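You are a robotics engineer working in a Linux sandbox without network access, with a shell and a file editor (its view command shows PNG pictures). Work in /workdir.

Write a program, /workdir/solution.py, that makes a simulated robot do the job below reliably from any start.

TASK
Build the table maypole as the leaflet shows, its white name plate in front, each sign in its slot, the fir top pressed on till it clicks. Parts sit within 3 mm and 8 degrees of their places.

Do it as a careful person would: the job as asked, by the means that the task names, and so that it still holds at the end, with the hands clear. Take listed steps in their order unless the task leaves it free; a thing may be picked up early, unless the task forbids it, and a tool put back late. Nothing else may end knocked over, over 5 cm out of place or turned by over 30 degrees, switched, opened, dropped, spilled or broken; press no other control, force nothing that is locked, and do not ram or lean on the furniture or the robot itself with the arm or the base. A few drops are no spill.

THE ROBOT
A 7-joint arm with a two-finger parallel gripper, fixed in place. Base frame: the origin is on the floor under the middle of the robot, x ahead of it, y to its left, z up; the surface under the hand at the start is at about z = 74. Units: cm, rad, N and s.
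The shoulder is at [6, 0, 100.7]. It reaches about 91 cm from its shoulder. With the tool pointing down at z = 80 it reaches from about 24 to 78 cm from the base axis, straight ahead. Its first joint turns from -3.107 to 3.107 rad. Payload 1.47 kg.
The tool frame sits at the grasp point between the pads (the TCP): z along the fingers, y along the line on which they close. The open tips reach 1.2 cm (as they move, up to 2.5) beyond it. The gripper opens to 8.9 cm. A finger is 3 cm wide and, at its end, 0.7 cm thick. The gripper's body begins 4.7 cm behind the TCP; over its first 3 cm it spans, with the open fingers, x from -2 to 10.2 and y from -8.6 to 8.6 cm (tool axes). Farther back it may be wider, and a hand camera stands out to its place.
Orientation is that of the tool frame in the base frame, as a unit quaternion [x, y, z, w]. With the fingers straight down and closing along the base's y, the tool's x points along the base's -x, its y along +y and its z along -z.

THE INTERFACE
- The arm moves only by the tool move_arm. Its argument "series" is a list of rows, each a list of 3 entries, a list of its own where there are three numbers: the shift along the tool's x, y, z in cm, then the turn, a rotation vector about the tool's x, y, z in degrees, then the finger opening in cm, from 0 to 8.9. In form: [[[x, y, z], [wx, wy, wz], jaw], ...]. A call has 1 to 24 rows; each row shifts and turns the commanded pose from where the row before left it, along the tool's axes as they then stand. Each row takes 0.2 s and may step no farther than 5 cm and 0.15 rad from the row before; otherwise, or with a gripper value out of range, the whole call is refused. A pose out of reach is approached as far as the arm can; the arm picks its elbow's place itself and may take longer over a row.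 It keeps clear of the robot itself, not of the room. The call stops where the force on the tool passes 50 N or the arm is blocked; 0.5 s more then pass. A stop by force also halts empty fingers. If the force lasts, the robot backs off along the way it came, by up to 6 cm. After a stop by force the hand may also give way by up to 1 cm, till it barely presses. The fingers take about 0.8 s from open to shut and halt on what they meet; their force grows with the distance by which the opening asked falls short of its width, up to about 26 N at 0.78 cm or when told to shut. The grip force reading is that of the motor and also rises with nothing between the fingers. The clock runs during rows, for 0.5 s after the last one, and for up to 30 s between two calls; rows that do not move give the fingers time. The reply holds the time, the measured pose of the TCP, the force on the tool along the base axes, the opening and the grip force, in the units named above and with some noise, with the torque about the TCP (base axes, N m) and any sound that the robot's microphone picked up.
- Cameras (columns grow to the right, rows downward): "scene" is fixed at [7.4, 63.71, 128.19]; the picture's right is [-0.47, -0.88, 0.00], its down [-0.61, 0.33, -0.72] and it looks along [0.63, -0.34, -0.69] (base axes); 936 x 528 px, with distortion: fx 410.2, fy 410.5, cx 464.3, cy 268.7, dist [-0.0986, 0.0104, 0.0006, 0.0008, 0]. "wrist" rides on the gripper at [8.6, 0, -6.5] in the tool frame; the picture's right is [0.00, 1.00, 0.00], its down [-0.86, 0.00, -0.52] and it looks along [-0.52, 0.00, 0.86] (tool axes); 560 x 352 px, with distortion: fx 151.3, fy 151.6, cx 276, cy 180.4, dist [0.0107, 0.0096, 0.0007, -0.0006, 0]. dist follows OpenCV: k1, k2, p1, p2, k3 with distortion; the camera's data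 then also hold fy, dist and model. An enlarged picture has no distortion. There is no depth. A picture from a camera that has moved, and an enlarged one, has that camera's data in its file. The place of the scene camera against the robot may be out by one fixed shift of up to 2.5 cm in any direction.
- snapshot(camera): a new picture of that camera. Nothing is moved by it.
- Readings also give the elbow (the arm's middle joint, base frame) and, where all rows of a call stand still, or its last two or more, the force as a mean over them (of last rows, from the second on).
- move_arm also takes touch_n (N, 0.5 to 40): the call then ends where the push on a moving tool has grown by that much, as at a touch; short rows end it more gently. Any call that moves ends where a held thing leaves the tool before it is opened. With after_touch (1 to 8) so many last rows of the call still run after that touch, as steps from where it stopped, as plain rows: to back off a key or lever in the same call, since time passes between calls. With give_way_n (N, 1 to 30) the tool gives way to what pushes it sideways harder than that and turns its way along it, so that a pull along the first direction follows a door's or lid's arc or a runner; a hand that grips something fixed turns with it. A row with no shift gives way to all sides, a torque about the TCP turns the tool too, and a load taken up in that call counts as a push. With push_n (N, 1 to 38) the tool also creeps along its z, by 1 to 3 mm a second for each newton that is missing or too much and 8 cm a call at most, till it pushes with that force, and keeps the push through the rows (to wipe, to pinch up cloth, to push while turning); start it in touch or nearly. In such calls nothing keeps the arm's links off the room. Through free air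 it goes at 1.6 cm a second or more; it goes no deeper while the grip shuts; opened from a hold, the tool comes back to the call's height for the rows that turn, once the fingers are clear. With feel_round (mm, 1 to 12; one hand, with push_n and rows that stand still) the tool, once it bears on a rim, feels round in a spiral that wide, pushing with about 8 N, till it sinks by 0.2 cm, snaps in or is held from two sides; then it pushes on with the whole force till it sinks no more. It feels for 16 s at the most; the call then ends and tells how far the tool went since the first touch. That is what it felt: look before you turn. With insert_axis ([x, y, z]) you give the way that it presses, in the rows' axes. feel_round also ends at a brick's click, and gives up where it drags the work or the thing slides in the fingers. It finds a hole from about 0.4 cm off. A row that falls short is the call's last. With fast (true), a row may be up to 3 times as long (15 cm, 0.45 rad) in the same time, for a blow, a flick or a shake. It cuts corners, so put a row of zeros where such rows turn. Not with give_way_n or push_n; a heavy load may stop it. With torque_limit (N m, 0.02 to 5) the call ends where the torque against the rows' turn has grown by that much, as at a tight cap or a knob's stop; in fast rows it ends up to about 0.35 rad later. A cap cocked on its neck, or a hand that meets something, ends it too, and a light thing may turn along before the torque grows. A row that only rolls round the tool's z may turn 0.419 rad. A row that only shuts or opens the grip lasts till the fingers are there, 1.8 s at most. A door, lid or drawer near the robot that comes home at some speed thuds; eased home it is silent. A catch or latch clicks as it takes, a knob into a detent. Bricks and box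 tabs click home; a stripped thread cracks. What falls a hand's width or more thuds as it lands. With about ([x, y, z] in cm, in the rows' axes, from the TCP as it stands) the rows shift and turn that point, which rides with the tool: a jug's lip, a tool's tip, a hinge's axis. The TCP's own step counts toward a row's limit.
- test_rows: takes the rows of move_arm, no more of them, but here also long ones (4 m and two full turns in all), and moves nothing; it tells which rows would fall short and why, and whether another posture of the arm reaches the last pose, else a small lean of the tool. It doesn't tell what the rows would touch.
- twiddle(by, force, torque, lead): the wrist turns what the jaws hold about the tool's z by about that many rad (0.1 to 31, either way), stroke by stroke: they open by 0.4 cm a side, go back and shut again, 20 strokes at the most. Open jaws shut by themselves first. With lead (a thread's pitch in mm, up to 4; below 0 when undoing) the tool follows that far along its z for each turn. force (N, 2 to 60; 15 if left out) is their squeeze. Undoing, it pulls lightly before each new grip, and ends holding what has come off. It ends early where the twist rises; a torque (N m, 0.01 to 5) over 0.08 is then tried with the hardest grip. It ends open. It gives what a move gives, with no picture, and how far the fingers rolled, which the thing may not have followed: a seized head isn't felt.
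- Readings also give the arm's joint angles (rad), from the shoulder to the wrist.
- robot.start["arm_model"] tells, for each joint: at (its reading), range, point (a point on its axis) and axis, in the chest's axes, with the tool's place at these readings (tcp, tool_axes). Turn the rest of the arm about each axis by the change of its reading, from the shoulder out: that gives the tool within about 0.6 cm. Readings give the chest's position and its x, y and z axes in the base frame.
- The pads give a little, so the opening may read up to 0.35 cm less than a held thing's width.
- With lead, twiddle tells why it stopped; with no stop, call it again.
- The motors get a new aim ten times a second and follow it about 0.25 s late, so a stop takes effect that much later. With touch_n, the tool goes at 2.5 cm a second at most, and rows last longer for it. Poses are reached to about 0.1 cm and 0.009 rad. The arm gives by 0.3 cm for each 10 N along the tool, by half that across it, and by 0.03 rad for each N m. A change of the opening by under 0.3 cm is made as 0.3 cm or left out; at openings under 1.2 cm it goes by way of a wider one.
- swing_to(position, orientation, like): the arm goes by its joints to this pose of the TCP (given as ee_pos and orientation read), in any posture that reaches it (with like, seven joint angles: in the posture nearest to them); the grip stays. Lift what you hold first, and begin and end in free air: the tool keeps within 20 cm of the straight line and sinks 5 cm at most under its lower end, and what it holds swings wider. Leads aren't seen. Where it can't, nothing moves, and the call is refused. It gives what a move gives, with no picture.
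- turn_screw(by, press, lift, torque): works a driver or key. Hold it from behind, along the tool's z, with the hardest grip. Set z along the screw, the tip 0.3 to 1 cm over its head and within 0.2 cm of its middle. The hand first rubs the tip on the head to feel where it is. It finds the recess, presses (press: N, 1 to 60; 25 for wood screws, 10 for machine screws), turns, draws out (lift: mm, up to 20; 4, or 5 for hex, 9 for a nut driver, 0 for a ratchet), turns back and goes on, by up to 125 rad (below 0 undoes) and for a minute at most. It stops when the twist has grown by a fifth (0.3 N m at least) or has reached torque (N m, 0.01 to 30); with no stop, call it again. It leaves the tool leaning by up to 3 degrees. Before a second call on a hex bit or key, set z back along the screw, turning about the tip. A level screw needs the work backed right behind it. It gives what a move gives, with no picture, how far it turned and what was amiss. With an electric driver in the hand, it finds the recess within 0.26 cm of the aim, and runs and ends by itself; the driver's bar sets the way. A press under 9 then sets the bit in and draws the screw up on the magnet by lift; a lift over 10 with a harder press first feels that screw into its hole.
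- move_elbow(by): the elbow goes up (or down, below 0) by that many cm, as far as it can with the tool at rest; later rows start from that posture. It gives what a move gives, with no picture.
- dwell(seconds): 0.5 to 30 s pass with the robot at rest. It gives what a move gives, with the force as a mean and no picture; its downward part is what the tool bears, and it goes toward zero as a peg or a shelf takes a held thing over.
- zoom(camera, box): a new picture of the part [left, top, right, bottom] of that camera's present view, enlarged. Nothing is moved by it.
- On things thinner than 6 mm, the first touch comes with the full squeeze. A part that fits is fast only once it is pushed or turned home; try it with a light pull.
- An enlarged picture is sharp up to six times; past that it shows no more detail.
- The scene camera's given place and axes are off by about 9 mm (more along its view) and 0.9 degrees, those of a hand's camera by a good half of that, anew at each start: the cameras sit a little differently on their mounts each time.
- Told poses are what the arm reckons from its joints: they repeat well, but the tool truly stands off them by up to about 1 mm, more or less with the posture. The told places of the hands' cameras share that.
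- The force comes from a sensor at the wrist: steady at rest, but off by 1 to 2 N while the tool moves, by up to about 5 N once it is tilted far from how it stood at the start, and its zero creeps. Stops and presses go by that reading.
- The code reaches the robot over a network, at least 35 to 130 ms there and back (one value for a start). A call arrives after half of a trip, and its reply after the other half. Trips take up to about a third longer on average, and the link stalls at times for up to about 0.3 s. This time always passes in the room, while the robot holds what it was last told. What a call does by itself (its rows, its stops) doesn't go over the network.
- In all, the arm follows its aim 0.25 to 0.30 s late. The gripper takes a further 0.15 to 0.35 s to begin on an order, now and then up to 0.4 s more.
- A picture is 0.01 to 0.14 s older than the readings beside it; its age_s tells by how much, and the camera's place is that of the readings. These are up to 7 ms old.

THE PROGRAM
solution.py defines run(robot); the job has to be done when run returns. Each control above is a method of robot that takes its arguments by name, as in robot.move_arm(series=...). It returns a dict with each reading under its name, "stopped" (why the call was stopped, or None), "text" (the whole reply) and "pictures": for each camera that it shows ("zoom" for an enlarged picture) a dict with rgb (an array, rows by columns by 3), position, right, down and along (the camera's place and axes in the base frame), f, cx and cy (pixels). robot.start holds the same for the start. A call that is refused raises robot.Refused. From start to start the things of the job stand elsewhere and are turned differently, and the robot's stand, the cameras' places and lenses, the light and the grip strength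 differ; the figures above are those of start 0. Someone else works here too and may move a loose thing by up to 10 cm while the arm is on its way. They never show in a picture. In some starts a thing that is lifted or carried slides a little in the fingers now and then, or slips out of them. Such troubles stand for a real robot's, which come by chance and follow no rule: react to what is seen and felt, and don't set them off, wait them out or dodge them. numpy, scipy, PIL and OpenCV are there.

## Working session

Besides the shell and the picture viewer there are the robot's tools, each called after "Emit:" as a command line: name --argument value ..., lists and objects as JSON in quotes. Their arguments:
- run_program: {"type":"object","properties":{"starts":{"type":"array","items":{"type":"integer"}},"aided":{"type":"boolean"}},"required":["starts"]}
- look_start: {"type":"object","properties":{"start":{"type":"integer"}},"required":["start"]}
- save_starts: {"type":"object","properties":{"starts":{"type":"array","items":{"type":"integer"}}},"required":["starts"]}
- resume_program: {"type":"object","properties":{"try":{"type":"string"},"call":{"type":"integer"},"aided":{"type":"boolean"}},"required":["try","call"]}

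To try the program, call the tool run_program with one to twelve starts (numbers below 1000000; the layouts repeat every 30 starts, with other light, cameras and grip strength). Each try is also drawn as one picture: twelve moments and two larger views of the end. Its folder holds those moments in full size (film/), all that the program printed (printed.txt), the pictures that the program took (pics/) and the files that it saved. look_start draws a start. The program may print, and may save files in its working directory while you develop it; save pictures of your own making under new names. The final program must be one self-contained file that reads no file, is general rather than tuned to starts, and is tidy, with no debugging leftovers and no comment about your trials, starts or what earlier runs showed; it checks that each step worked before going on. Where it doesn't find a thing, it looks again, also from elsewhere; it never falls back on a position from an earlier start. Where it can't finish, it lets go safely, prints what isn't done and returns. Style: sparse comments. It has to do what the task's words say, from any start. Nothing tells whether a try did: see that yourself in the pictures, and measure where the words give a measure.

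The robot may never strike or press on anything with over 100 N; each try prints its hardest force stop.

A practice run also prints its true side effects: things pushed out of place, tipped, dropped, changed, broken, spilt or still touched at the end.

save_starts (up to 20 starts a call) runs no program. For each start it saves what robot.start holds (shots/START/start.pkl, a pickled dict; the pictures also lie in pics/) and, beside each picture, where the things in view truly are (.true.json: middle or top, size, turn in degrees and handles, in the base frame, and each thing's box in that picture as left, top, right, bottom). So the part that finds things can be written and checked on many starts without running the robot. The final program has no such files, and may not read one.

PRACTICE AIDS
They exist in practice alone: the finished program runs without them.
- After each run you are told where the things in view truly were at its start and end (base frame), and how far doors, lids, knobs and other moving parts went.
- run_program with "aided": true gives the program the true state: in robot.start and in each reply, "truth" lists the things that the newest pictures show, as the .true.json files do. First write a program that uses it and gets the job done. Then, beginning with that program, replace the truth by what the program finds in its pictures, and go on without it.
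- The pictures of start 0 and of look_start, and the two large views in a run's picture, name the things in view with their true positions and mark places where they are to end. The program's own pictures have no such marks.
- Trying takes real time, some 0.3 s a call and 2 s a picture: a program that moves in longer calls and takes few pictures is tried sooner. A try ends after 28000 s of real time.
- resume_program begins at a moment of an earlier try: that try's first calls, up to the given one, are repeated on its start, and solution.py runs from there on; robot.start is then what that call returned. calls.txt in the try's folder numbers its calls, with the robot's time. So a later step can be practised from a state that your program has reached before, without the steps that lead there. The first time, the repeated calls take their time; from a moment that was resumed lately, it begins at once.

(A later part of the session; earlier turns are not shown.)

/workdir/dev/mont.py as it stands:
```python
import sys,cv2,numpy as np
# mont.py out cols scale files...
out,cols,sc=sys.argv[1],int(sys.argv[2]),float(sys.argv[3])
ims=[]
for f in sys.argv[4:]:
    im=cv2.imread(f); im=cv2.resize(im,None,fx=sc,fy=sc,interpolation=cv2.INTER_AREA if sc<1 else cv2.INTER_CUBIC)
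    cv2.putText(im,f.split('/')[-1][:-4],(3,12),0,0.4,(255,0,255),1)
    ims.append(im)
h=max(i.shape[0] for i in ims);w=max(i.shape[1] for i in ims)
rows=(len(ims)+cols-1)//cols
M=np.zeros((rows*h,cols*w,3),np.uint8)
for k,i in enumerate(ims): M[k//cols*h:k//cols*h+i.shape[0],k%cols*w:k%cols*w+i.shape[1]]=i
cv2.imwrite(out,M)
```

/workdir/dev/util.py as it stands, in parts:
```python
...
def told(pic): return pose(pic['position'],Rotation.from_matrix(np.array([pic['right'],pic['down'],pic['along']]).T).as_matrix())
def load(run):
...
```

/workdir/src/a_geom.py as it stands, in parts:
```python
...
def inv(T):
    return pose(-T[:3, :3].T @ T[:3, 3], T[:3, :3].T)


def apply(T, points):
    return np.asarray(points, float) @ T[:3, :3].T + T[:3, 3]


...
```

```bash
cd /workdir; grep "##" runs/009_start1/printed.txt | grep -v "## above" | sed -E "s/: the force on the tool changed.*//; s/\{\}//; s/None//" | cut -c4-420; python3 dev/mont.py dev/a.png 3 0.66 $(ls runs/009_start1/pics/*zoom.png | sed -n '1p;13p;21p;30p;31p;32p')
```

```text
striped pole section grip 15.9 [11.46, 40.24, 79.7] [-0.2, -0.1, -0.2] [0.02, -0.02, -0.01] 2.21  
err [-0.1   0.    2.29]
touch 24.4 [33.9, 35.42, 83.73] [-0.3, 0.3, -0.4] [-0.04, -0.04, 0.0] 2.21  
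down 27.2 [33.91, 35.39, 82.11] [0.2, -0.5, 0.3] [0.02, 0.01, 0.0] 2.21 stopped in row 11
rest [ 0.01 -0.01  0.01]
truth [('striped pole s', [0.0, 0.0, 6.6], -135.0, 0)]
long cross arm grip 36.8 [1.81, 50.53, 76.71] [0.0, -0.1, 0.1] [0.03, 0.08, 0.01] 2.01  
err [-0.02 -0.06  3.28]
touch 46.0 [33.84, 35.4, 87.12] [-0.1, 0.1, -0.3] [-0.02, -0.01, 0.01] 2.01  
down 48.9 [33.9, 35.4, 85.14] [-0.1, -0.4, 0.5] [0.01, 0.01, 0.0] 2.01 stopped in row 12
rest [0.   0.   0.59]
truth [('long cross arm', [0.0, 0.0, 8.5], 135.0, 0)]
yellow skep sign grip 60.3 [38.34, 16.38, 93.17] [0.3, 0.2, -0.3] [-0.03, 0.04, -0.01] 0.0  {'out of reach, approached as far as the arm can': 'row 1 (row 1: joint 2, 7 at its end (1 is at the shoulder); short by 2.6 cm and 0.122 rad)'}
err [  6.52269119 -20.20269119   6.59      ]
touch 67.2 [37.02, 18.5, 92.41] [0.1, 0.1, -0.2] [-0.01, 0.01, 0.0] 0.0  
down 70.0 [36.8, 18.57, 91.35] [0.2, -0.1, 0.3] [0.01, 0.01, 0.0] 0.0  {'out of reach, approached as far as the arm can': 'row 6 (row 6: joint 2, 7 at its end (1 is at the shoulder); short by 0.4 cm and 0.0 rad)'}
rest [  6.15269119 -20.08269119   4.85      ]
truth [('long cross arm', [0.0, 0.0, 8.5], 135.0, 0)]
white heart sign grip 76.6 [36.31, 19.55, 91.61] [0.4, 0.5, -0.3] [-0.07, 0.05, -0.01] 0.0  {'out of reach, approached as far as the arm can': 'row 1 (row 1: joint 2, 7 at its end (1 is at the shoulder); short by 3.8 cm and 0.087 rad)'}
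err [ -0.99269119 -12.32730881   5.21      ]
touch 83.4 [36.04, 19.87, 91.05] [0.1, -0.3, 0.2] [0.04, 0.0, 0.0] 0.0  
down 86.5 [35.9, 19.86, 90.36] [0.1, 0.1, 0.0] [-0.01, -0.01, 0.0] 0.0  
rest [ -1.25269119 -12.28730881   3.86      ]
truth [('long cross arm', [0.0, 0.0, 8.5], 135.0, 0)]
blue stein sign grip 94.0 [35.83, 19.79, 90.45] [0.3, 0.3, -0.3] [-0.06, 0.03, -0.01] 0.0  {'out of reach, approached as far as the arm can': 'row 1 (row 1: joint 2, 7 at its end (1 is at the shoulder); short by 3.4 cm and 0.105 rad)'}
err [  7.14396103 -19.68396103   4.08      ]
touch 100.8 [34.59, 22.02, 89.97] [-0.3, 0.2, 0.0] [-0.03, -0.05, -0.01] 0.0  
down 102.1 [34.47, 22.07, 89.58] [0.1, 0.2, -0.1] [-0.05, 0.01, 0.0] 0.0  {'out of reach, approached as far as the arm can': 'row 3 (row 3: joint 2, 7 at its end (1 is at the shoulder); short by 0.4 cm and 0.0 rad)'}
rest [  6.93396103 -19.69396103   3.08      ]
truth [('long cross arm', [0.0, 0.0, 8.5], 135.0, 0)]
green fir sign grip 108.9 [33.9, 22.91, 89.91] [0.2, 0.4, -0.1] [-0.05, 0.02, -0.01] 0.0  {'out of reach, approached as far as the arm can': 'row 1 (row 1: joint 2, 7 at its end (1 is at the shoulder); short by 3.7 cm and 0.07 rad)'}
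err [-6.45396103 -6.24603897  3.61      ]
touch 115.9 [33.69, 22.85, 89.52] [0.2, 0.2, 0.0] [-0.03, 0.03, -0.01] 0.0  
down 117.1 [33.68, 22.91, 89.1] [0.1, 0.4, -0.1] [-0.07, 0.01, 0.0] 0.0  {'out of reach, approached as far as the arm can': 'row 3 (row 3: joint 2, 7 at its end (1 is at the shoulder); short by 0.3 cm and 0.0 rad)'}
rest [-6.58396103 -6.12603897  2.6       ]
truth [('long cross arm', [0.0, 0.0, 8.5], 135.0, 0)]
striped pole section grip 123.9 [32.52, 24.28, 89.39] [0.1, 0.0, -0.2] [-0.01, 0.01, -0.01] 0.0  {'out of reach, approached as far as the arm can': 'row 1 (row 1: joint 2, 7 at its end (1 is at the shoulder); short by 2.4 cm and 0.122 rad)'}
err [ -2.16 -10.25   0.91]
touch 130.7 [31.55, 25.21, 89.02] [0.1, 0.1, -0.1] [-0.02, 0.0, -0.01] 0.0  
down 132.1 [31.41, 25.22, 88.51] [0.0, 0.2, 0.0] [-0.04, 0.0, -0.01] 0.0  {'out of reach, approached as far as the arm can': 'row 4 (row 4: joint 2, 7 at its end (1 is at the shoulder); short by 0.3 cm and 0.0 rad)'}
rest [ -2.49 -10.18  -0.29]
truth [('long cross arm', [0.0, 0.0, 8.5], 135.0, 0), ('striped pole s', [0.0, 0.0, 6.6], -135.0, 0)]
short cross arm grip 138.9 [29.05, 28.21, 89.13] [0.0, 0.2, -0.1] [-0.03, -0.01, -0.01] 0.0  {'out of reach, approached as far as the arm can': 'row 1 (row 1: joint 2, 7 at its end (1 is at the shoulder); short by 3.1 cm and 0.105 rad)'}
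err [-6.56 -4.31 -0.89]
touch 145.7 [27.22, 31.09, 89.68] [0.2, 0.2, 0.1] [-0.03, 0.02, -0.01] 0.0  
down 147.4 [27.32, 31.07, 90.62] [-0.2, 0.1, 0.1] [-0.03, -0.04, 0.0] 0.0  
rest [-6.58 -4.33 -0.63]
truth [('long cross arm', [0.0, 0.0, 8.5], 135.0, 0)]
red bell sign grip 153.9 [27.64, 29.77, 90.69] [0.0, 0.0, -0.1] [-0.01, 0.0, -0.01] 0.0  {'out of reach, approached as far as the arm can': 'row 1 (row 1: joint 1, 2, 7 at its end (1 is at the shoulder); short by 3.4 cm and 0.035 rad)'}
err [-2.85730881 -9.28269119 -1.9       ]
touch 160.8 [27.6, 29.42, 90.6] [0.0, 0.2, -0.1] [-0.04, -0.01, 0.0] 0.0  
down 163.6 [27.69, 29.42, 92.49] [0.1, 0.1, -0.3] [-0.03, 0.01, -0.02] 0.0  
rest [-2.95730881 -9.23269119 -0.71      ]
truth [('long cross arm', [0.0, 0.0, 8.5], 135.0, 0)]
black flower sign grip 170.4 [28.03, 29.04, 92.67] [0.0, 0.1, -0.1] [-0.02, -0.01, 0.0] 0.0  {'out of reach, approached as far as the arm can': 'row 1 (row 1: joint 1, 2, 7 at its end (1 is at the shoulder); short by 3.7 cm and 0.035 rad)'}
err [-9.13269119 -3.28730881 -0.52      ]
touch 177.2 [27.92, 28.85, 92.05] [-0.2, 0.3, 0.0] [-0.04, -0.04, 0.0] 0.0  
down 178.4 [28.01, 28.84, 92.55] [-0.3, -0.2, -0.1] [0.02, -0.05, 0.0] 0.0  
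rest [-9.14269119 -3.30730881 -0.65      ]
truth [('long cross arm', [0.0, 0.0, 8.5], 135.0, 0)]
striped pole tip grip 185.0 [28.02, 28.83, 92.56] [-0.4, 0.3, -0.1] [-0.05, -0.06, 0.0] 0.0  {'out of reach, approached as far as the arm can': 'row 1 (row 1: joint 1, 2, 7 at its end (1 is at the shoulder); short by 2.2 cm and 0.14 rad)'}
err [-5.88 -6.57 -5.64]
touch 191.8 [27.88, 28.83, 91.91] [-0.3, 0.3, 0.1] [-0.04, -0.05, 0.0] 0.0  
down 198.9 [27.97, 28.78, 97.63] [-0.1, 0.2, -0.5] [-0.04, -0.02, -0.01] 0.0  
rest [-5.93 -6.62 -0.57]
truth [('long cross arm', [0.0, 0.0, 8.5], 135.0, 0)]
large wreath grip 205.5 [27.85, 28.75, 97.56] [0.0, 0.1, -0.2] [-0.03, -0.01, -0.01] 0.0  {'out of reach, approached as far as the arm can': 'row 1 (row 1: joint 1, 7 at its end (1 is at the shoulder); short by 3.0 cm and 0.122 rad)'}
err [-6.26 -6.71 -2.03]
touch 212.1 [27.67, 28.7, 96.99] [-0.1, 0.4, 0.0] [-0.06, -0.02, 0.0] 0.0  
down 214.9 [27.61, 28.62, 99.07] [-0.2, 0.5, -0.2] [-0.08, -0.04, -0.01] 0.0  
rest [-6.29 -6.78 -0.63]
truth [('long cross arm', [0.0, 0.0, 8.5], 135.0, 0)]
small wreath grip 221.7 [27.65, 28.33, 98.87] [-0.2, 0.7, 0.1] [-0.11, -0.04, -0.01] 0.0  {'out of reach, approached as far as the arm can': 'row 1 (row 1: joint 1, 7 at its end (1 is at the shoulder); short by 3.6 cm and 0.105 rad)'}
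err [-6.41 -7.23 -3.55]
touch 228.4 [27.48, 28.19, 98.2] [-0.1, 0.4, 0.0] [-0.06, -0.02, -0.01] 0.0  
down 232.8 [27.37, 28.11, 101.83] [-0.1, 0.4, 0.1] [-0.07, -0.02, -0.01] 0.0  
rest [-6.53 -7.29 -0.67]
truth [('long cross arm', [0.0, 0.0, 8.5], 135.0, 0)]
little fir top grip 239.5 [27.69, 27.59, 101.43] [-0.1, 0.2, -0.2] [-0.04, -0.02, -0.01] 0.0  {'out of reach, approached as far as the arm can': 'row 1 (row 1: joint 1, 7 at its end (1 is at the shoulder); short by 3.7 cm and 0.07 rad)'}
err [-6.23 -8.08 -2.38]
touch 246.2 [27.65, 27.27, 100.69] [-0.2, 0.4, -0.2] [-0.07, -0.04, 0.01] 0.0  
down 249.4 [27.57, 27.28, 103.02] [0.0, 0.3, -0.1] [-0.05, -0.01, -0.01] 0.0  
rest [-6.33 -8.12 -0.68]
press 250.3 [27.56, 27.28, 102.91] [0.0, 0.2, 0.1] [-0.03, 0.0, -0.01] 0.0  
press 251.1 [27.69, 27.18, 102.66] [0.0, 0.3, -0.1] [-0.05, -0.01, -0.01] 0.0  
press 251.9 [27.59, 27.17, 102.55] [-0.1, 0.3, 0.1] [-0.04, -0.02, -0.01] 0.0  
press 252.7 [27.59, 27.15, 102.48] [0.0, 0.4, -0.1] [-0.05, -0.01, 0.0] 0.0  
press 253.6 [27.59, 27.17, 102.23] [-0.2, 0.5, 0.1] [-0.08, -0.03, 0.0] 0.0  
press 254.4 [27.6, 27.16, 102.14] [-0.1, 0.3, 0.0] [-0.05, -0.03, 0.0] 0.0  
press 255.2 [27.57, 27.13, 101.9] [-0.2, 0.5, 0.2] [-0.07, -0.03, 0.0] 0.0  
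press 256.1 [27.57, 27.17, 101.82] [-0.2, 0.3, 0.1] [-0.05, -0.04, 0.0] 0.0  
press 256.9 [27.59, 27.16, 101.71] [-0.1, 0.5, 0.1] [-0.08, -0.02, 0.0] 0.0  
press 257.7 [27.59, 27.06, 101.5] [-0.2, 0.2, 0.0] [-0.03, -0.03, 0.0] 0.0  
press 258.6 [27.59, 27.05, 101.39] [-0.1, 0.3, 0.0] [-0.04, -0.02, 0.0] 0.0  
press 259.4 [27.61, 27.05, 101.16] [-0.2, 0.2, 0.1] [-0.03, -0.03, 0.0] 0.0  
press 260.2 [27.6, 27.05, 101.1] [-0.3, 0.3, -0.1] [-0.05, -0.06, 0.0] 0.0  
press 261.1 [27.59, 27.04, 100.84] [-0.2, 0.4, 0.2] [-0.07, -0.03, 0.0] 0.0  
truth [('long cross arm', [0.0, 0.0, 8.5], 135.0, 0), ('striped pole s', [0.0, 0.0, 6.6], -135.0, 0), ('maypole foot', [0.0, 0.0, 2.1], -45.0, 0)]
```

```bash
cd /workdir; cat > dev/t5.py <<'E'
for f in('src/a_geom.py','src/b_shapes.py','src/c_vision.py','dev/dims0.py','dev/util.py'): exec(open(f).read())
L=pickle.load(open('runs/006_start3/log.pkl','rb')); fs=sorted(glob.glob('runs/006_start3/pics/*zoom.png'))
ims=[cv2.resize(cv2.imread(sorted(glob.glob('runs/009_start1/pics/*zoom.png'))[0]),None,fx=1.5,fy=1.5)[:500,:840]]
# gripper crops from the start pictures
for s in (0,4,3,10,9,15,17):
    d=pickle.load(open(f'shots/{s}/start.pkl','rb')); p=d['pictures']['scene']; C=told(p); c=apply(inv(C),np.array(d['ee_pos'])+[0,0,9]); u=np.array([p['cx'],p['cy']])+p['f']*c[:2]/c[2]*0.96
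    r=int(17*p['f']/c[2]); im=cv2.getRectSubPix(p['rgb'][:,:,::-1].copy(),(int(1.68*r),2*r),tuple(u)); ims.append(cv2.resize(im,(420,500),interpolation=cv2.INTER_CUBIC))
cv2.imwrite('dev/a.png',np.vstack([np.hstack(ims[:3]),np.hstack(ims[3:7])]))
E
python3 dev/t5.py
```

```text
(no output)
```

View /workdir/dev/a.png

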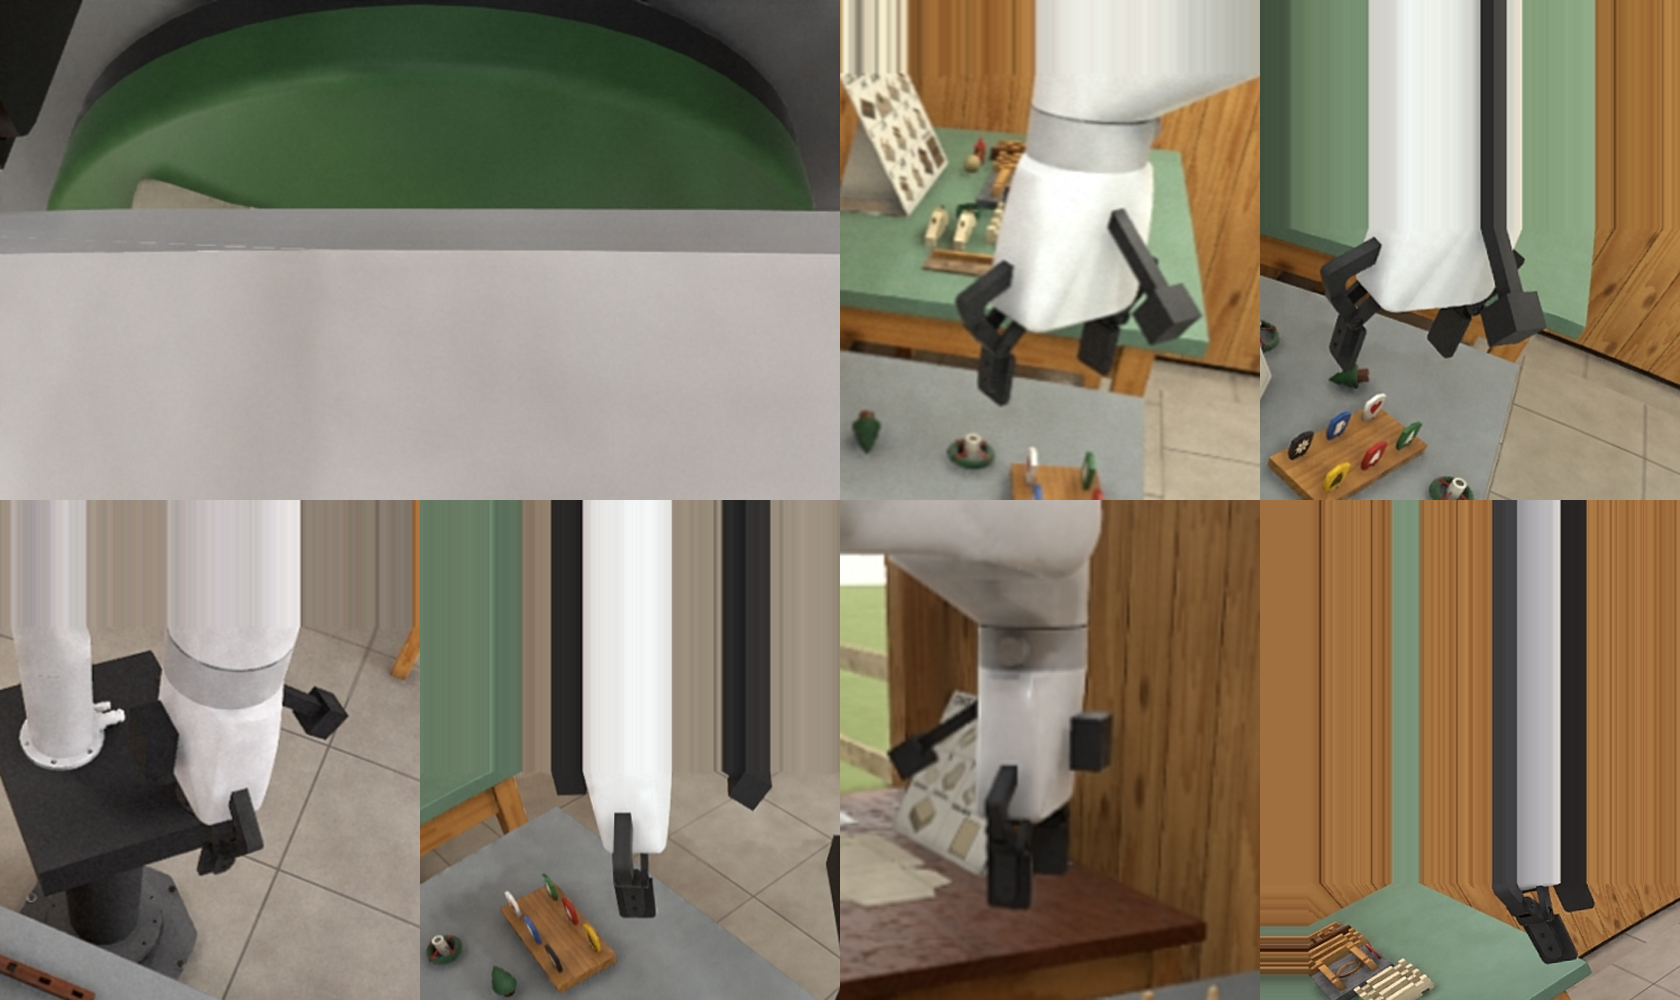

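```bash
cd /workdir && ls -la . src dev runs && cat src/a_geom.py
```

```text
.:
total 44
drwxr-xr-x  8 agent agent  4096 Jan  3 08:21 .
drwxr-xr-x 22 root  root   4096 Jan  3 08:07 ..
drwxr-xr-x  2 agent agent  4096 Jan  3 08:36 dev
drwxr-xr-x  2 agent agent  4096 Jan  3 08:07 pics
drwxr-xr-x 14 agent agent  4096 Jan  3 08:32 runs
drwxr-xr-x 32 agent agent  4096 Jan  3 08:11 shots
-rw-r--r--  1 agent agent 10726 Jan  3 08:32 solution.py
drwxr-xr-x  2 agent agent  4096 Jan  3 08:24 src
drwxr-xr-x  3 agent agent  4096 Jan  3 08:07 start0

dev:
total 25600
drwxr-xr-x 2 agent agent    4096 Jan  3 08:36 .
drwxr-xr-x 8 agent agent    4096 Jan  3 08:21 ..
-rw-r--r-- 1 agent agent    2017 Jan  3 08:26 D.pkl
-rw-r--r-- 1 agent agent 2059336 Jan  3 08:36 a.png
-rw-r--r-- 1 agent agent 2510582 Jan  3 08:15 b.png
-rw-r--r-- 1 agent agent    2534 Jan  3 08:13 base0.py
-rw-r--r-- 1 agent agent    1778 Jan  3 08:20 col.py
-rw-r--r-- 1 agent agent    2522 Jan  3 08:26 dims0.py
-rw-r--r-- 1 agent agent 4559303 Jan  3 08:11 m0.png
-rw-r--r-- 1 agent agent 4094009 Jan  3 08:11 m1.png
-rw-r--r-- 1 agent agent 4229930 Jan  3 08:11 m2.png
-rw-r--r-- 1 agent agent 4389333 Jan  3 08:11 m3.png
-rw-r--r-- 1 agent agent 4292054 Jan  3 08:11 m4.png
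-rw-r--r-- 1 agent agent     595 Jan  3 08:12 mont.py
-rw-r--r-- 1 agent agent     817 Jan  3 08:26 mounts.pkl
-rw-r--r-- 1 agent agent     817 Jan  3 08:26 mounts2.pkl
-rw-r--r-- 1 agent agent     859 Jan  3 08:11 survey.py
-rw-r--r-- 1 agent agent     739 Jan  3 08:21 t1.py
-rw-r--r-- 1 agent agent    1845 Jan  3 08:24 t2.py
-rw-r--r-- 1 agent agent    2107 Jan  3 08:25 t3.py
-rw-r--r-- 1 agent agent    5144 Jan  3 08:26 t4.py
-rw-r--r-- 1 agent agent     843 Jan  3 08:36 t5.py
-rw-r--r-- 1 agent agent    2059 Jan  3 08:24 util.py

runs:
total 56
drwxr-xr-x 14 agent agent 4096 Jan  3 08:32 .
drwxr-xr-x  8 agent agent 4096 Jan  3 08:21 ..
drwxr-xr-x  3 agent agent 4096 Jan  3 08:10 002_start1
drwxr-xr-x  4 agent agent 4096 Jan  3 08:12 004_start2
drwxr-xr-x  4 agent agent 4096 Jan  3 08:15 005_start2
drwxr-xr-x  4 agent agent 4096 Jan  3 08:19 006_start3
drwxr-xr-x  4 agent agent 4096 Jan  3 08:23 007_start10
drwxr-xr-x  4 agent agent 4096 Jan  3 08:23 007_start22
drwxr-xr-x  4 agent agent 4096 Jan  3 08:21 007_start26
drwxr-xr-x  4 agent agent 4096 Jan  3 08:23 007_start27
drwxr-xr-x  4 agent agent 4096 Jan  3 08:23 007_start4
drwxr-xr-x  4 agent agent 4096 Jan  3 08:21 007_start6
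drwxr-xr-x  4 agent agent 4096 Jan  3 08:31 008_start1
drwxr-xr-x  4 agent agent 4096 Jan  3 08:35 009_start1

src:
total 36
drwxr-xr-x 2 agent agent  4096 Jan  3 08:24 .
drwxr-xr-x 8 agent agent  4096 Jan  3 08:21 ..
-rw-r--r-- 1 agent agent  4236 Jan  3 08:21 a_geom.py
-rw-r--r-- 1 agent agent  7400 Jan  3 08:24 b_shapes.py
-rw-r--r-- 1 agent agent 11459 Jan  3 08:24 c_vision.py
"""Builds the table maypole. Lengths are in cm, angles in rad; poses are 4 x 4 matrices."""
import itertools

import cv2
import numpy as np
from scipy.optimize import least_squares
from scipy.spatial import cKDTree
from scipy.spatial.transform import Rotation

UP = np.array([0.0, 0.0, 1.0])


class Trouble(Exception):
    """A step did not work out and may be tried again."""


# ---------------------------------------------------------------- geometry

def pose(p=(0, 0, 0), R=None):
    T = np.eye(4)
    T[:3, 3] = p
    if R is not None:
        T[:3, :3] = R
    return T


def rot(vector):
    return cv2.Rodrigues(np.asarray(vector, float))[0]


def rotvec(R):
    return Rotation.from_matrix(R).as_rotvec()


def shift(x=0.0, y=0.0, z=0.0):
    return pose((x, y, z))


def turn(x=0.0, y=0.0, z=0.0):
    return pose(R=rot((x, y, z)))


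def inv(T):
    return pose(-T[:3, :3].T @ T[:3, 3], T[:3, :3].T)


def apply(T, points):
    return np.asarray(points, float) @ T[:3, :3].T + T[:3, 3]


def unit(v):
    return v / np.maximum(np.linalg.norm(v, axis=-1, keepdims=True), 1e-12)


def dot(a, b):
    return np.einsum('...i,...i->...', a, b)


def wrap(angle, period=2 * np.pi):
    return (angle + period / 2) % period - period / 2


def heading(v):
    return np.arctan2(v[1], v[0])


def lean(T):
    return np.arccos(np.clip(T[2, 2], -1, 1))


def apart(A, B):
    """Distance and angle between two poses."""
    return np.linalg.norm(A[:3, 3] - B[:3, 3]), np.linalg.norm(rotvec(A[:3, :3].T @ B[:3, :3]))


def blend(A, B, t):
    return pose(A[:3, 3] + t * (B[:3, 3] - A[:3, 3]), A[:3, :3] @ rot(t * rotvec(A[:3, :3].T @ B[:3, :3])))


def hand_pose(p, azimuth, tilt=0.0):
    """Fingers down, camera side towards the azimuth, fingers leaning that way by tilt."""
    return pose(p) @ turn(z=azimuth) @ turn(y=-tilt) @ turn(x=np.pi)


def ramp(x, zero, one):
    return np.clip((x - zero) / (one - zero), 0, 1)


def grid(*axes):
    return np.array(list(itertools.product(*axes)), float)


class Chain:
    """Kinematics of the arm."""

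    def __init__(self, start):
        model = start['arm_model']
        chest = pose(start['chest position'], np.array(start['chest axes']).T)
        self.at = np.array(model['at'])
        self.low, self.high = np.array(model['range']).T
        self.points = apply(chest, model['point'])
        self.axes = unit(np.array(model['axis']) @ chest[:3, :3].T)
        self.tool = chest @ pose(model['tcp'], Rotation.from_matrix(np.array(model['tool_axes']).T).as_matrix())
        self.shoulder = self.points[0]

    def forward(self, q):
        """The tool's pose, and a point and the axis of each joint."""
        R, p = np.eye(3), np.zeros(3)
        points, axes = np.empty((7, 3)), np.empty((7, 3))
        for i in range(7):
            points[i], axes[i] = R @ self.points[i] + p, R @ self.axes[i]
            R = R @ rot(self.axes[i] * (q[i] - self.at[i]))
            p = points[i] - R @ self.points[i]
        return pose(p, R) @ self.tool, points, axes

    def bearing(self, p):
        return heading(np.asarray(p)[:2] - self.shoulder[:2])

    def solve(self, T, q=None):
        """Joints that reach T with the elbow up and room to spare, or None."""
        fresh = q is None
        if fresh:
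            q = np.array([self.bearing(T[:3, 3] - 22 * T[:3, 2]), 0.3, 0, 1.7, 0, 1.1, 0])
            first = self.forward(q)[0]
            q[6] = wrap(heading(first[:3, 1]) - heading(T[:3, 1]))
        q = np.array(q, float)
        q[2] = 0.0
        free = [0, 1, 3, 4, 5, 6]
        for _ in range(30):
            now, points, axes = self.forward(q)
            error = np.r_[(T[:3, 3] - now[:3, 3]) / 30, cv2.Rodrigues(T[:3, :3] @ now[:3, :3].T)[0].ravel()]
            if error @ error < 1e-7:
                if fresh:
                    q[6] = wrap(q[6])
                inside = np.all(q > self.low + 0.12) and np.all(q < self.high - 0.12)
                return q if inside and 0.62 < q[3] < 2.85 else None
            J = np.hstack([np.cross(axes, now[:3, 3] - points) / 30, axes]).T[:, free]
            step = np.linalg.solve(J.T @ J + 1e-3 * np.eye(6), J.T @ error)
            q[free] += step * min(1.0, 0.5 / np.abs(step).max())
        return None
```

```bash
cd /workdir && cat src/b_shapes.py && cat dev/dims0.py
```

```text
# ---------------------------------------------------------------- shapes

ANY, GREEN, RED, BROWN, WOOD, YELLOW, BLUE, WHITE, BLACK, STRIPED = range(10)


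def circle(radius, z, n=40):
    a = np.arange(n) * 2 * np.pi / n
    return np.c_[radius * np.cos(a), radius * np.sin(a), np.full(n, z)]


def rectangle(sx, sy, z, x=0.0, y=0.0):
    return np.array([[x + i * sx / 2, y + j * sy / 2, z] for i, j in ((1, 1), (-1, 1), (-1, -1), (1, -1))])


def spaced(a, b, gap):
    n = max(1, int(np.linalg.norm(b - a) / gap + 0.47))
    return a + (b - a) * ((np.arange(n) + 0.5) / n)[:, None]


class Solid:
    """A convex body between two like polygons. Its edges count in a fit with the given weight."""

    def __init__(self, low, high, colour, bevel=0.0, weight=1.0, capped=True):
        self.low, self.high = low, high
        self.colour, self.bevel, self.weight, self.capped = colour, bevel, weight, capped
        self.smooth = len(low) > 7
        self.corners = np.vstack([low, high])
        self.middle = self.corners.mean(0)
        self.radius = np.linalg.norm(self.corners - self.middle, axis=1).max()
        cap = np.cross(low[1] - low[0], low[2] - low[1])
        normals = unit(np.vstack([np.cross(np.roll(low, -1, 0) - low, high - low), cap, cap]))
        anchors = np.vstack([low, low[0], high[0]])
        self.normals = normals * np.sign(dot(normals, anchors - self.middle))[:, None]
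        self.offsets = dot(self.normals, anchors)

    def edges(self, gap):
        n, rows = len(self.low), []
        for i in range(n):
            lines = [(self.low[i], self.high[i], (i - 1) % n, not self.smooth)]
            if self.capped:
                lines += [(ring[i], ring[(i + 1) % n], n + k, True) for k, ring in enumerate((self.low, self.high))]
            for a, b, other, sharp in lines:
                n1, n2 = self.normals[i], self.normals[other]
                points = spaced(a, b, gap)
                weight = self.weight * np.linalg.norm(b - a) / len(points)
                rows.append(edge_rows(points, unit(b - a), n1, n2, -n1 - n2, self.colour, weight, sharp,
                                      self.bevel * sharp))
        return np.vstack(rows)

    def skin(self, gap, rng):
        """Points spread over the surface, with their normals."""
        low, high, n = self.low, self.high, len(self.low)
        low2, high2, side = np.roll(low, -1, 0), np.roll(high, -1, 0), np.arange(n)
        fans = [(low, low2, high, side), (high, high2, low2, side)]
        if self.capped:
            fans += [(low, low2, np.tile(low.mean(0), (n, 1)), np.full(n, n)),
                     (high, high2, np.tile(high.mean(0), (n, 1)), np.full(n, n + 1))]
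        a, b, c, face = (np.concatenate(column) for column in zip(*fans))
        area = np.cumsum(np.linalg.norm(np.cross(b - a, c - a), axis=1) / 2)
        count = int(area[-1] / gap ** 2) + 1
        k = np.searchsorted(area, (np.arange(count) + 0.5) / count * area[-1])
        s, t = np.sqrt(rng.random((count, 1))), rng.random((count, 1))
        return a[k] + s * (b[k] - a[k] + t * (c[k] - b[k])), self.normals[face[k]]

    def distance(self, points):
        """A lower bound of the distance; below zero inside."""
        return (points @ self.normals.T - self.offsets).max(1)

    def hides(self, eye, points, grow):
        rays = eye - points
        off = np.linalg.norm(np.cross(self.middle - points, unit(rays)), axis=1)
        near = np.flatnonzero(off < self.radius + grow)
        hidden = np.zeros(len(points), bool)
        if len(near):
            rate = rays[near] @ self.normals.T
            t = (self.offsets + grow - points[near] @ self.normals.T) / np.where(rate == 0, 1e-12, rate)
            enter = np.where(rate < 0, t, 0).max(1, initial=0)
            hidden[near] = enter < np.where(rate >= 0, t, 1).min(1, initial=1)
        return hidden


def edge_rows(points, tangent, n1, n2, inward, colour, weight, sharp=True, bevel=0.0):
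    vectors = [np.broadcast_to(v, points.shape) for v in (tangent, n1, n2, unit(inward))]
    return np.hstack([points, *vectors, np.tile([colour, weight, sharp, bevel], (len(points), 1))])


def box(sx, sy, z0, z1, colour, x=0.0, y=0.0, **options):
    return Solid(rectangle(sx, sy, z0, x, y), rectangle(sx, sy, z1, x, y), colour, **options)


def cone(r0, z0, r1, z1, colour, n=40, **options):
    return Solid(circle(r0, z0, n), circle(r1, z1, n), colour, **options)


def rod(a, b, radius, colour, **options):
    u = unit(np.cross(b - a, UP))
    ring = circle(radius, 0, 8)[:, :2] @ np.array([u, unit(np.cross(b - a, u))])
    return Solid(a + ring, b + ring, colour, capped=False, **options)


def rim(outline, normal=UP, gap=0.12, weight=1.0):
    """Edges of a hole in a flat face."""
    rows = []
    for a, b in zip(outline, np.roll(outline, -1, 0)):
        points = spaced(a, b, gap)
        rows.append(edge_rows(points, unit(b - a), normal, normal, (a + b) / 2 - outline.mean(0), ANY,
                              weight * np.linalg.norm(b - a) / len(points)))
    return np.vstack(rows)


class Shape:
    """A thing as the cameras see it: edges, coloured surface points and the solids that hide them."""

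    def __init__(self, solids, marks=(), paint=None, gap=0.15):
        self.solids = solids
        self.corners = np.vstack([s.corners for s in solids])
        self.middle = (self.corners.min(0) + self.corners.max(0)) / 2
        self.radius = np.linalg.norm(self.corners - self.middle, axis=1).max()
        self.edges = np.vstack([s.edges(gap) for s in solids] + list(marks))
        self.edges = self.edges[self.edges[:, 16] > 0]
        rng = np.random.default_rng(0)
        skins = [s.skin(1.7 * gap, rng) for s in solids]
        points, normals = (np.vstack(column) for column in zip(*skins))
        colours = np.concatenate([np.full(len(p), s.colour) for s, (p, _) in zip(solids, skins)])
        if paint:
            colours = paint(points, normals, colours)
        keep = rng.permutation(np.flatnonzero(self.distance(points + 0.02 * normals) > 0))
        self.points, self.normals, self.colours = points[keep], normals[keep], colours[keep]
        cloud = np.vstack([self.corners, self.edges[:, :3], self.points])
        self.cloud = cloud[np.unique(np.round(cloud / (3 * gap)), axis=0, return_index=True)[1]]

    def distance(self, points):
        return np.min([s.distance(points) for s in self.solids], axis=0)

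    def hides(self, eye, points, grow=-0.012):
        return np.any([s.hides(eye, points, grow) for s in self.solids], axis=0)


def pole_shape(body, top, pitch=2.4, phase=0.0, share=0.5, radius=1.1):
    """A white rod with one red band wound round it, and the given top."""
    marks = []
    for start, inward in ((0.0, UP), (share, -UP)):
        z = np.arange(0.15, body - 0.15, 0.04)
        a = 2 * np.pi * (z / pitch - start) - phase
        out = np.c_[np.cos(a), np.sin(a), 0 * a]
        tangent = unit(np.cross(UP, out) * 2 * np.pi * radius + pitch * UP)
        marks.append(edge_rows(radius * out + np.outer(z, UP), tangent, out, out, inward, RED, 0.1))

    def paint(p, n, colours):
        band = (p[:, 2] / pitch - (np.arctan2(p[:, 1], p[:, 0]) + phase) / (2 * np.pi)) % 1 < share
        return np.where(colours == STRIPED, np.where(band & (np.abs(n[:, 2]) < 0.5), RED, WHITE), colours)
    return Shape([cone(radius, 0, radius, body, STRIPED)] + top, marks, paint)
D=dict(
 foot=dict(rb=7.0,hb=0.8,rg=6.85,hg=1.8,peg=1.0,top=4.2,px=6.4,py=2.4,pc=-4.3,ph=2.2),
 section=dict(body=5.5,peg=1.0,top=8.5,pitch=2.4,phase=0.0,share=0.5,r=1.1,bev=0.08),
 tip=dict(body=5.0,dow=0.5,top=12.5,pitch=2.4,phase=0.0,share=0.5,r=1.1,ch=12.3,rt=0.38),
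 long=dict(L=22,W=2,H=1.2,hole=1.1,sx=1.5,sy=0.75,a=4.6,b=9.0),
 short=dict(L=13.2,W=2,H=1.2,hole=1.1,sx=1.5,sy=0.75,a=4.6),
 sign=dict(t=0.6,x0=0.95,z0=1.1,x1=1.5,z1=2.2,x2=1.7,z2=4.5,top=5.0),
 large=dict(r=0.9,ri=0.56,h=2.8,R=3.6,t=0.55,z=0.7,zs=2.0,zb=1.2,rb=3.5),
 small=dict(r=0.9,ri=0.56,h=2.8,R=2.2,t=0.55,z=0.7,zs=2.0,zb=1.2,rb=2.15),
 fir=dict(rt=1.05,ht=1.7,r1=1.8,h1=1.9,r1b=1.0,z2=3.1,r2=1.35,r2b=0.6,z3=4.3,r3=0.95,top=5.7),
)
def build(k,d):
    from types import SimpleNamespace as N
    d=N(**d)
    if k=='foot': return Shape([cone(d.rb,0,d.rb,d.hb,BLACK,96),cone(d.rg,d.hb,d.rg,d.hg,GREEN,96),box(d.peg,d.peg,d.hg,d.top,WOOD,bevel=0.08),box(d.px,d.py,d.hg,d.ph,WHITE,y=d.pc,bevel=0.05)],gap=0.2)
    if k=='section': return pole_shape(d.body,[box(d.peg,d.peg,d.body-0.2,d.top,WOOD,bevel=d.bev)],d.pitch,d.phase,d.share,d.r)
    if k=='tip': return pole_shape(d.body,[cone(d.dow,d.body,d.dow,d.ch,WOOD),cone(d.dow,d.ch,d.rt,d.top,WOOD)],d.pitch,d.phase,d.share,d.r)
    if k in('long','short'):
        xs=[d.a,-d.a]+([d.b,-d.b] if k=='long' else [])
        return Shape([box(d.L,d.W,0,d.H,BROWN)],[rim(rectangle(d.hole,d.hole,d.H))]+[rim(rectangle(d.sx,d.sy,d.H,x)) for x in xs])
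    if k=='sign':
        o=np.array([[d.x0,0,d.z0],[d.x1,0,d.z1],[d.x2,0,d.z2],[0,0,d.top],[-d.x2,0,d.z2],[-d.x1,0,d.z1],[-d.x0,0,d.z0]])
        return Shape([Solid(o-[0,d.t/2,0],o+[0,d.t/2,0],ANY,bevel=0.06)])
    if k in('large','small'):
        ring=circle(d.t,0,10)[:,[0,2,1]]+[d.R,0,d.z]
        S=[cone(d.r,0,d.r,d.h,WHITE)]+[Solid(apply(turn(z=a),ring),apply(turn(z=a+np.pi/8),ring),GREEN,capped=False,weight=0.4) for a in np.arange(16)*np.pi/8]
        S+=[rod(*apply(turn(z=a),[[d.r,0,d.zs],[d.rb,0,d.zb]]),0.12,RED,weight=0.5) for a in np.pi/4+np.arange(4)*np.pi/2]
        return Shape(S,[rim(circle(d.ri,d.h))])
    if k=='fir': return Shape([cone(d.rt,0,d.rt,d.ht,BROWN),cone(d.r1,d.ht,d.r1,d.h1,GREEN),cone(d.r1,d.h1,d.r1b,d.z2,GREEN),cone(d.r2,d.z2,d.r2b,d.z3,GREEN),cone(d.r3,d.z3,0.04,d.top,GREEN)])
FINGER=Shape([box(3.2,0.8,-4,0,BLACK,y=0.4),box(3.2,1.5,-6,-2,BLACK,y=0.75)])
def tip_reach(jaw): return np.sqrt(5.5**2-(jaw/2-0.9)**2)-3.0
def finger_poses(jaw): return [turn(z=a)@shift(0,jaw/2,tip_reach(jaw)) for a in (0,np.pi)]
```

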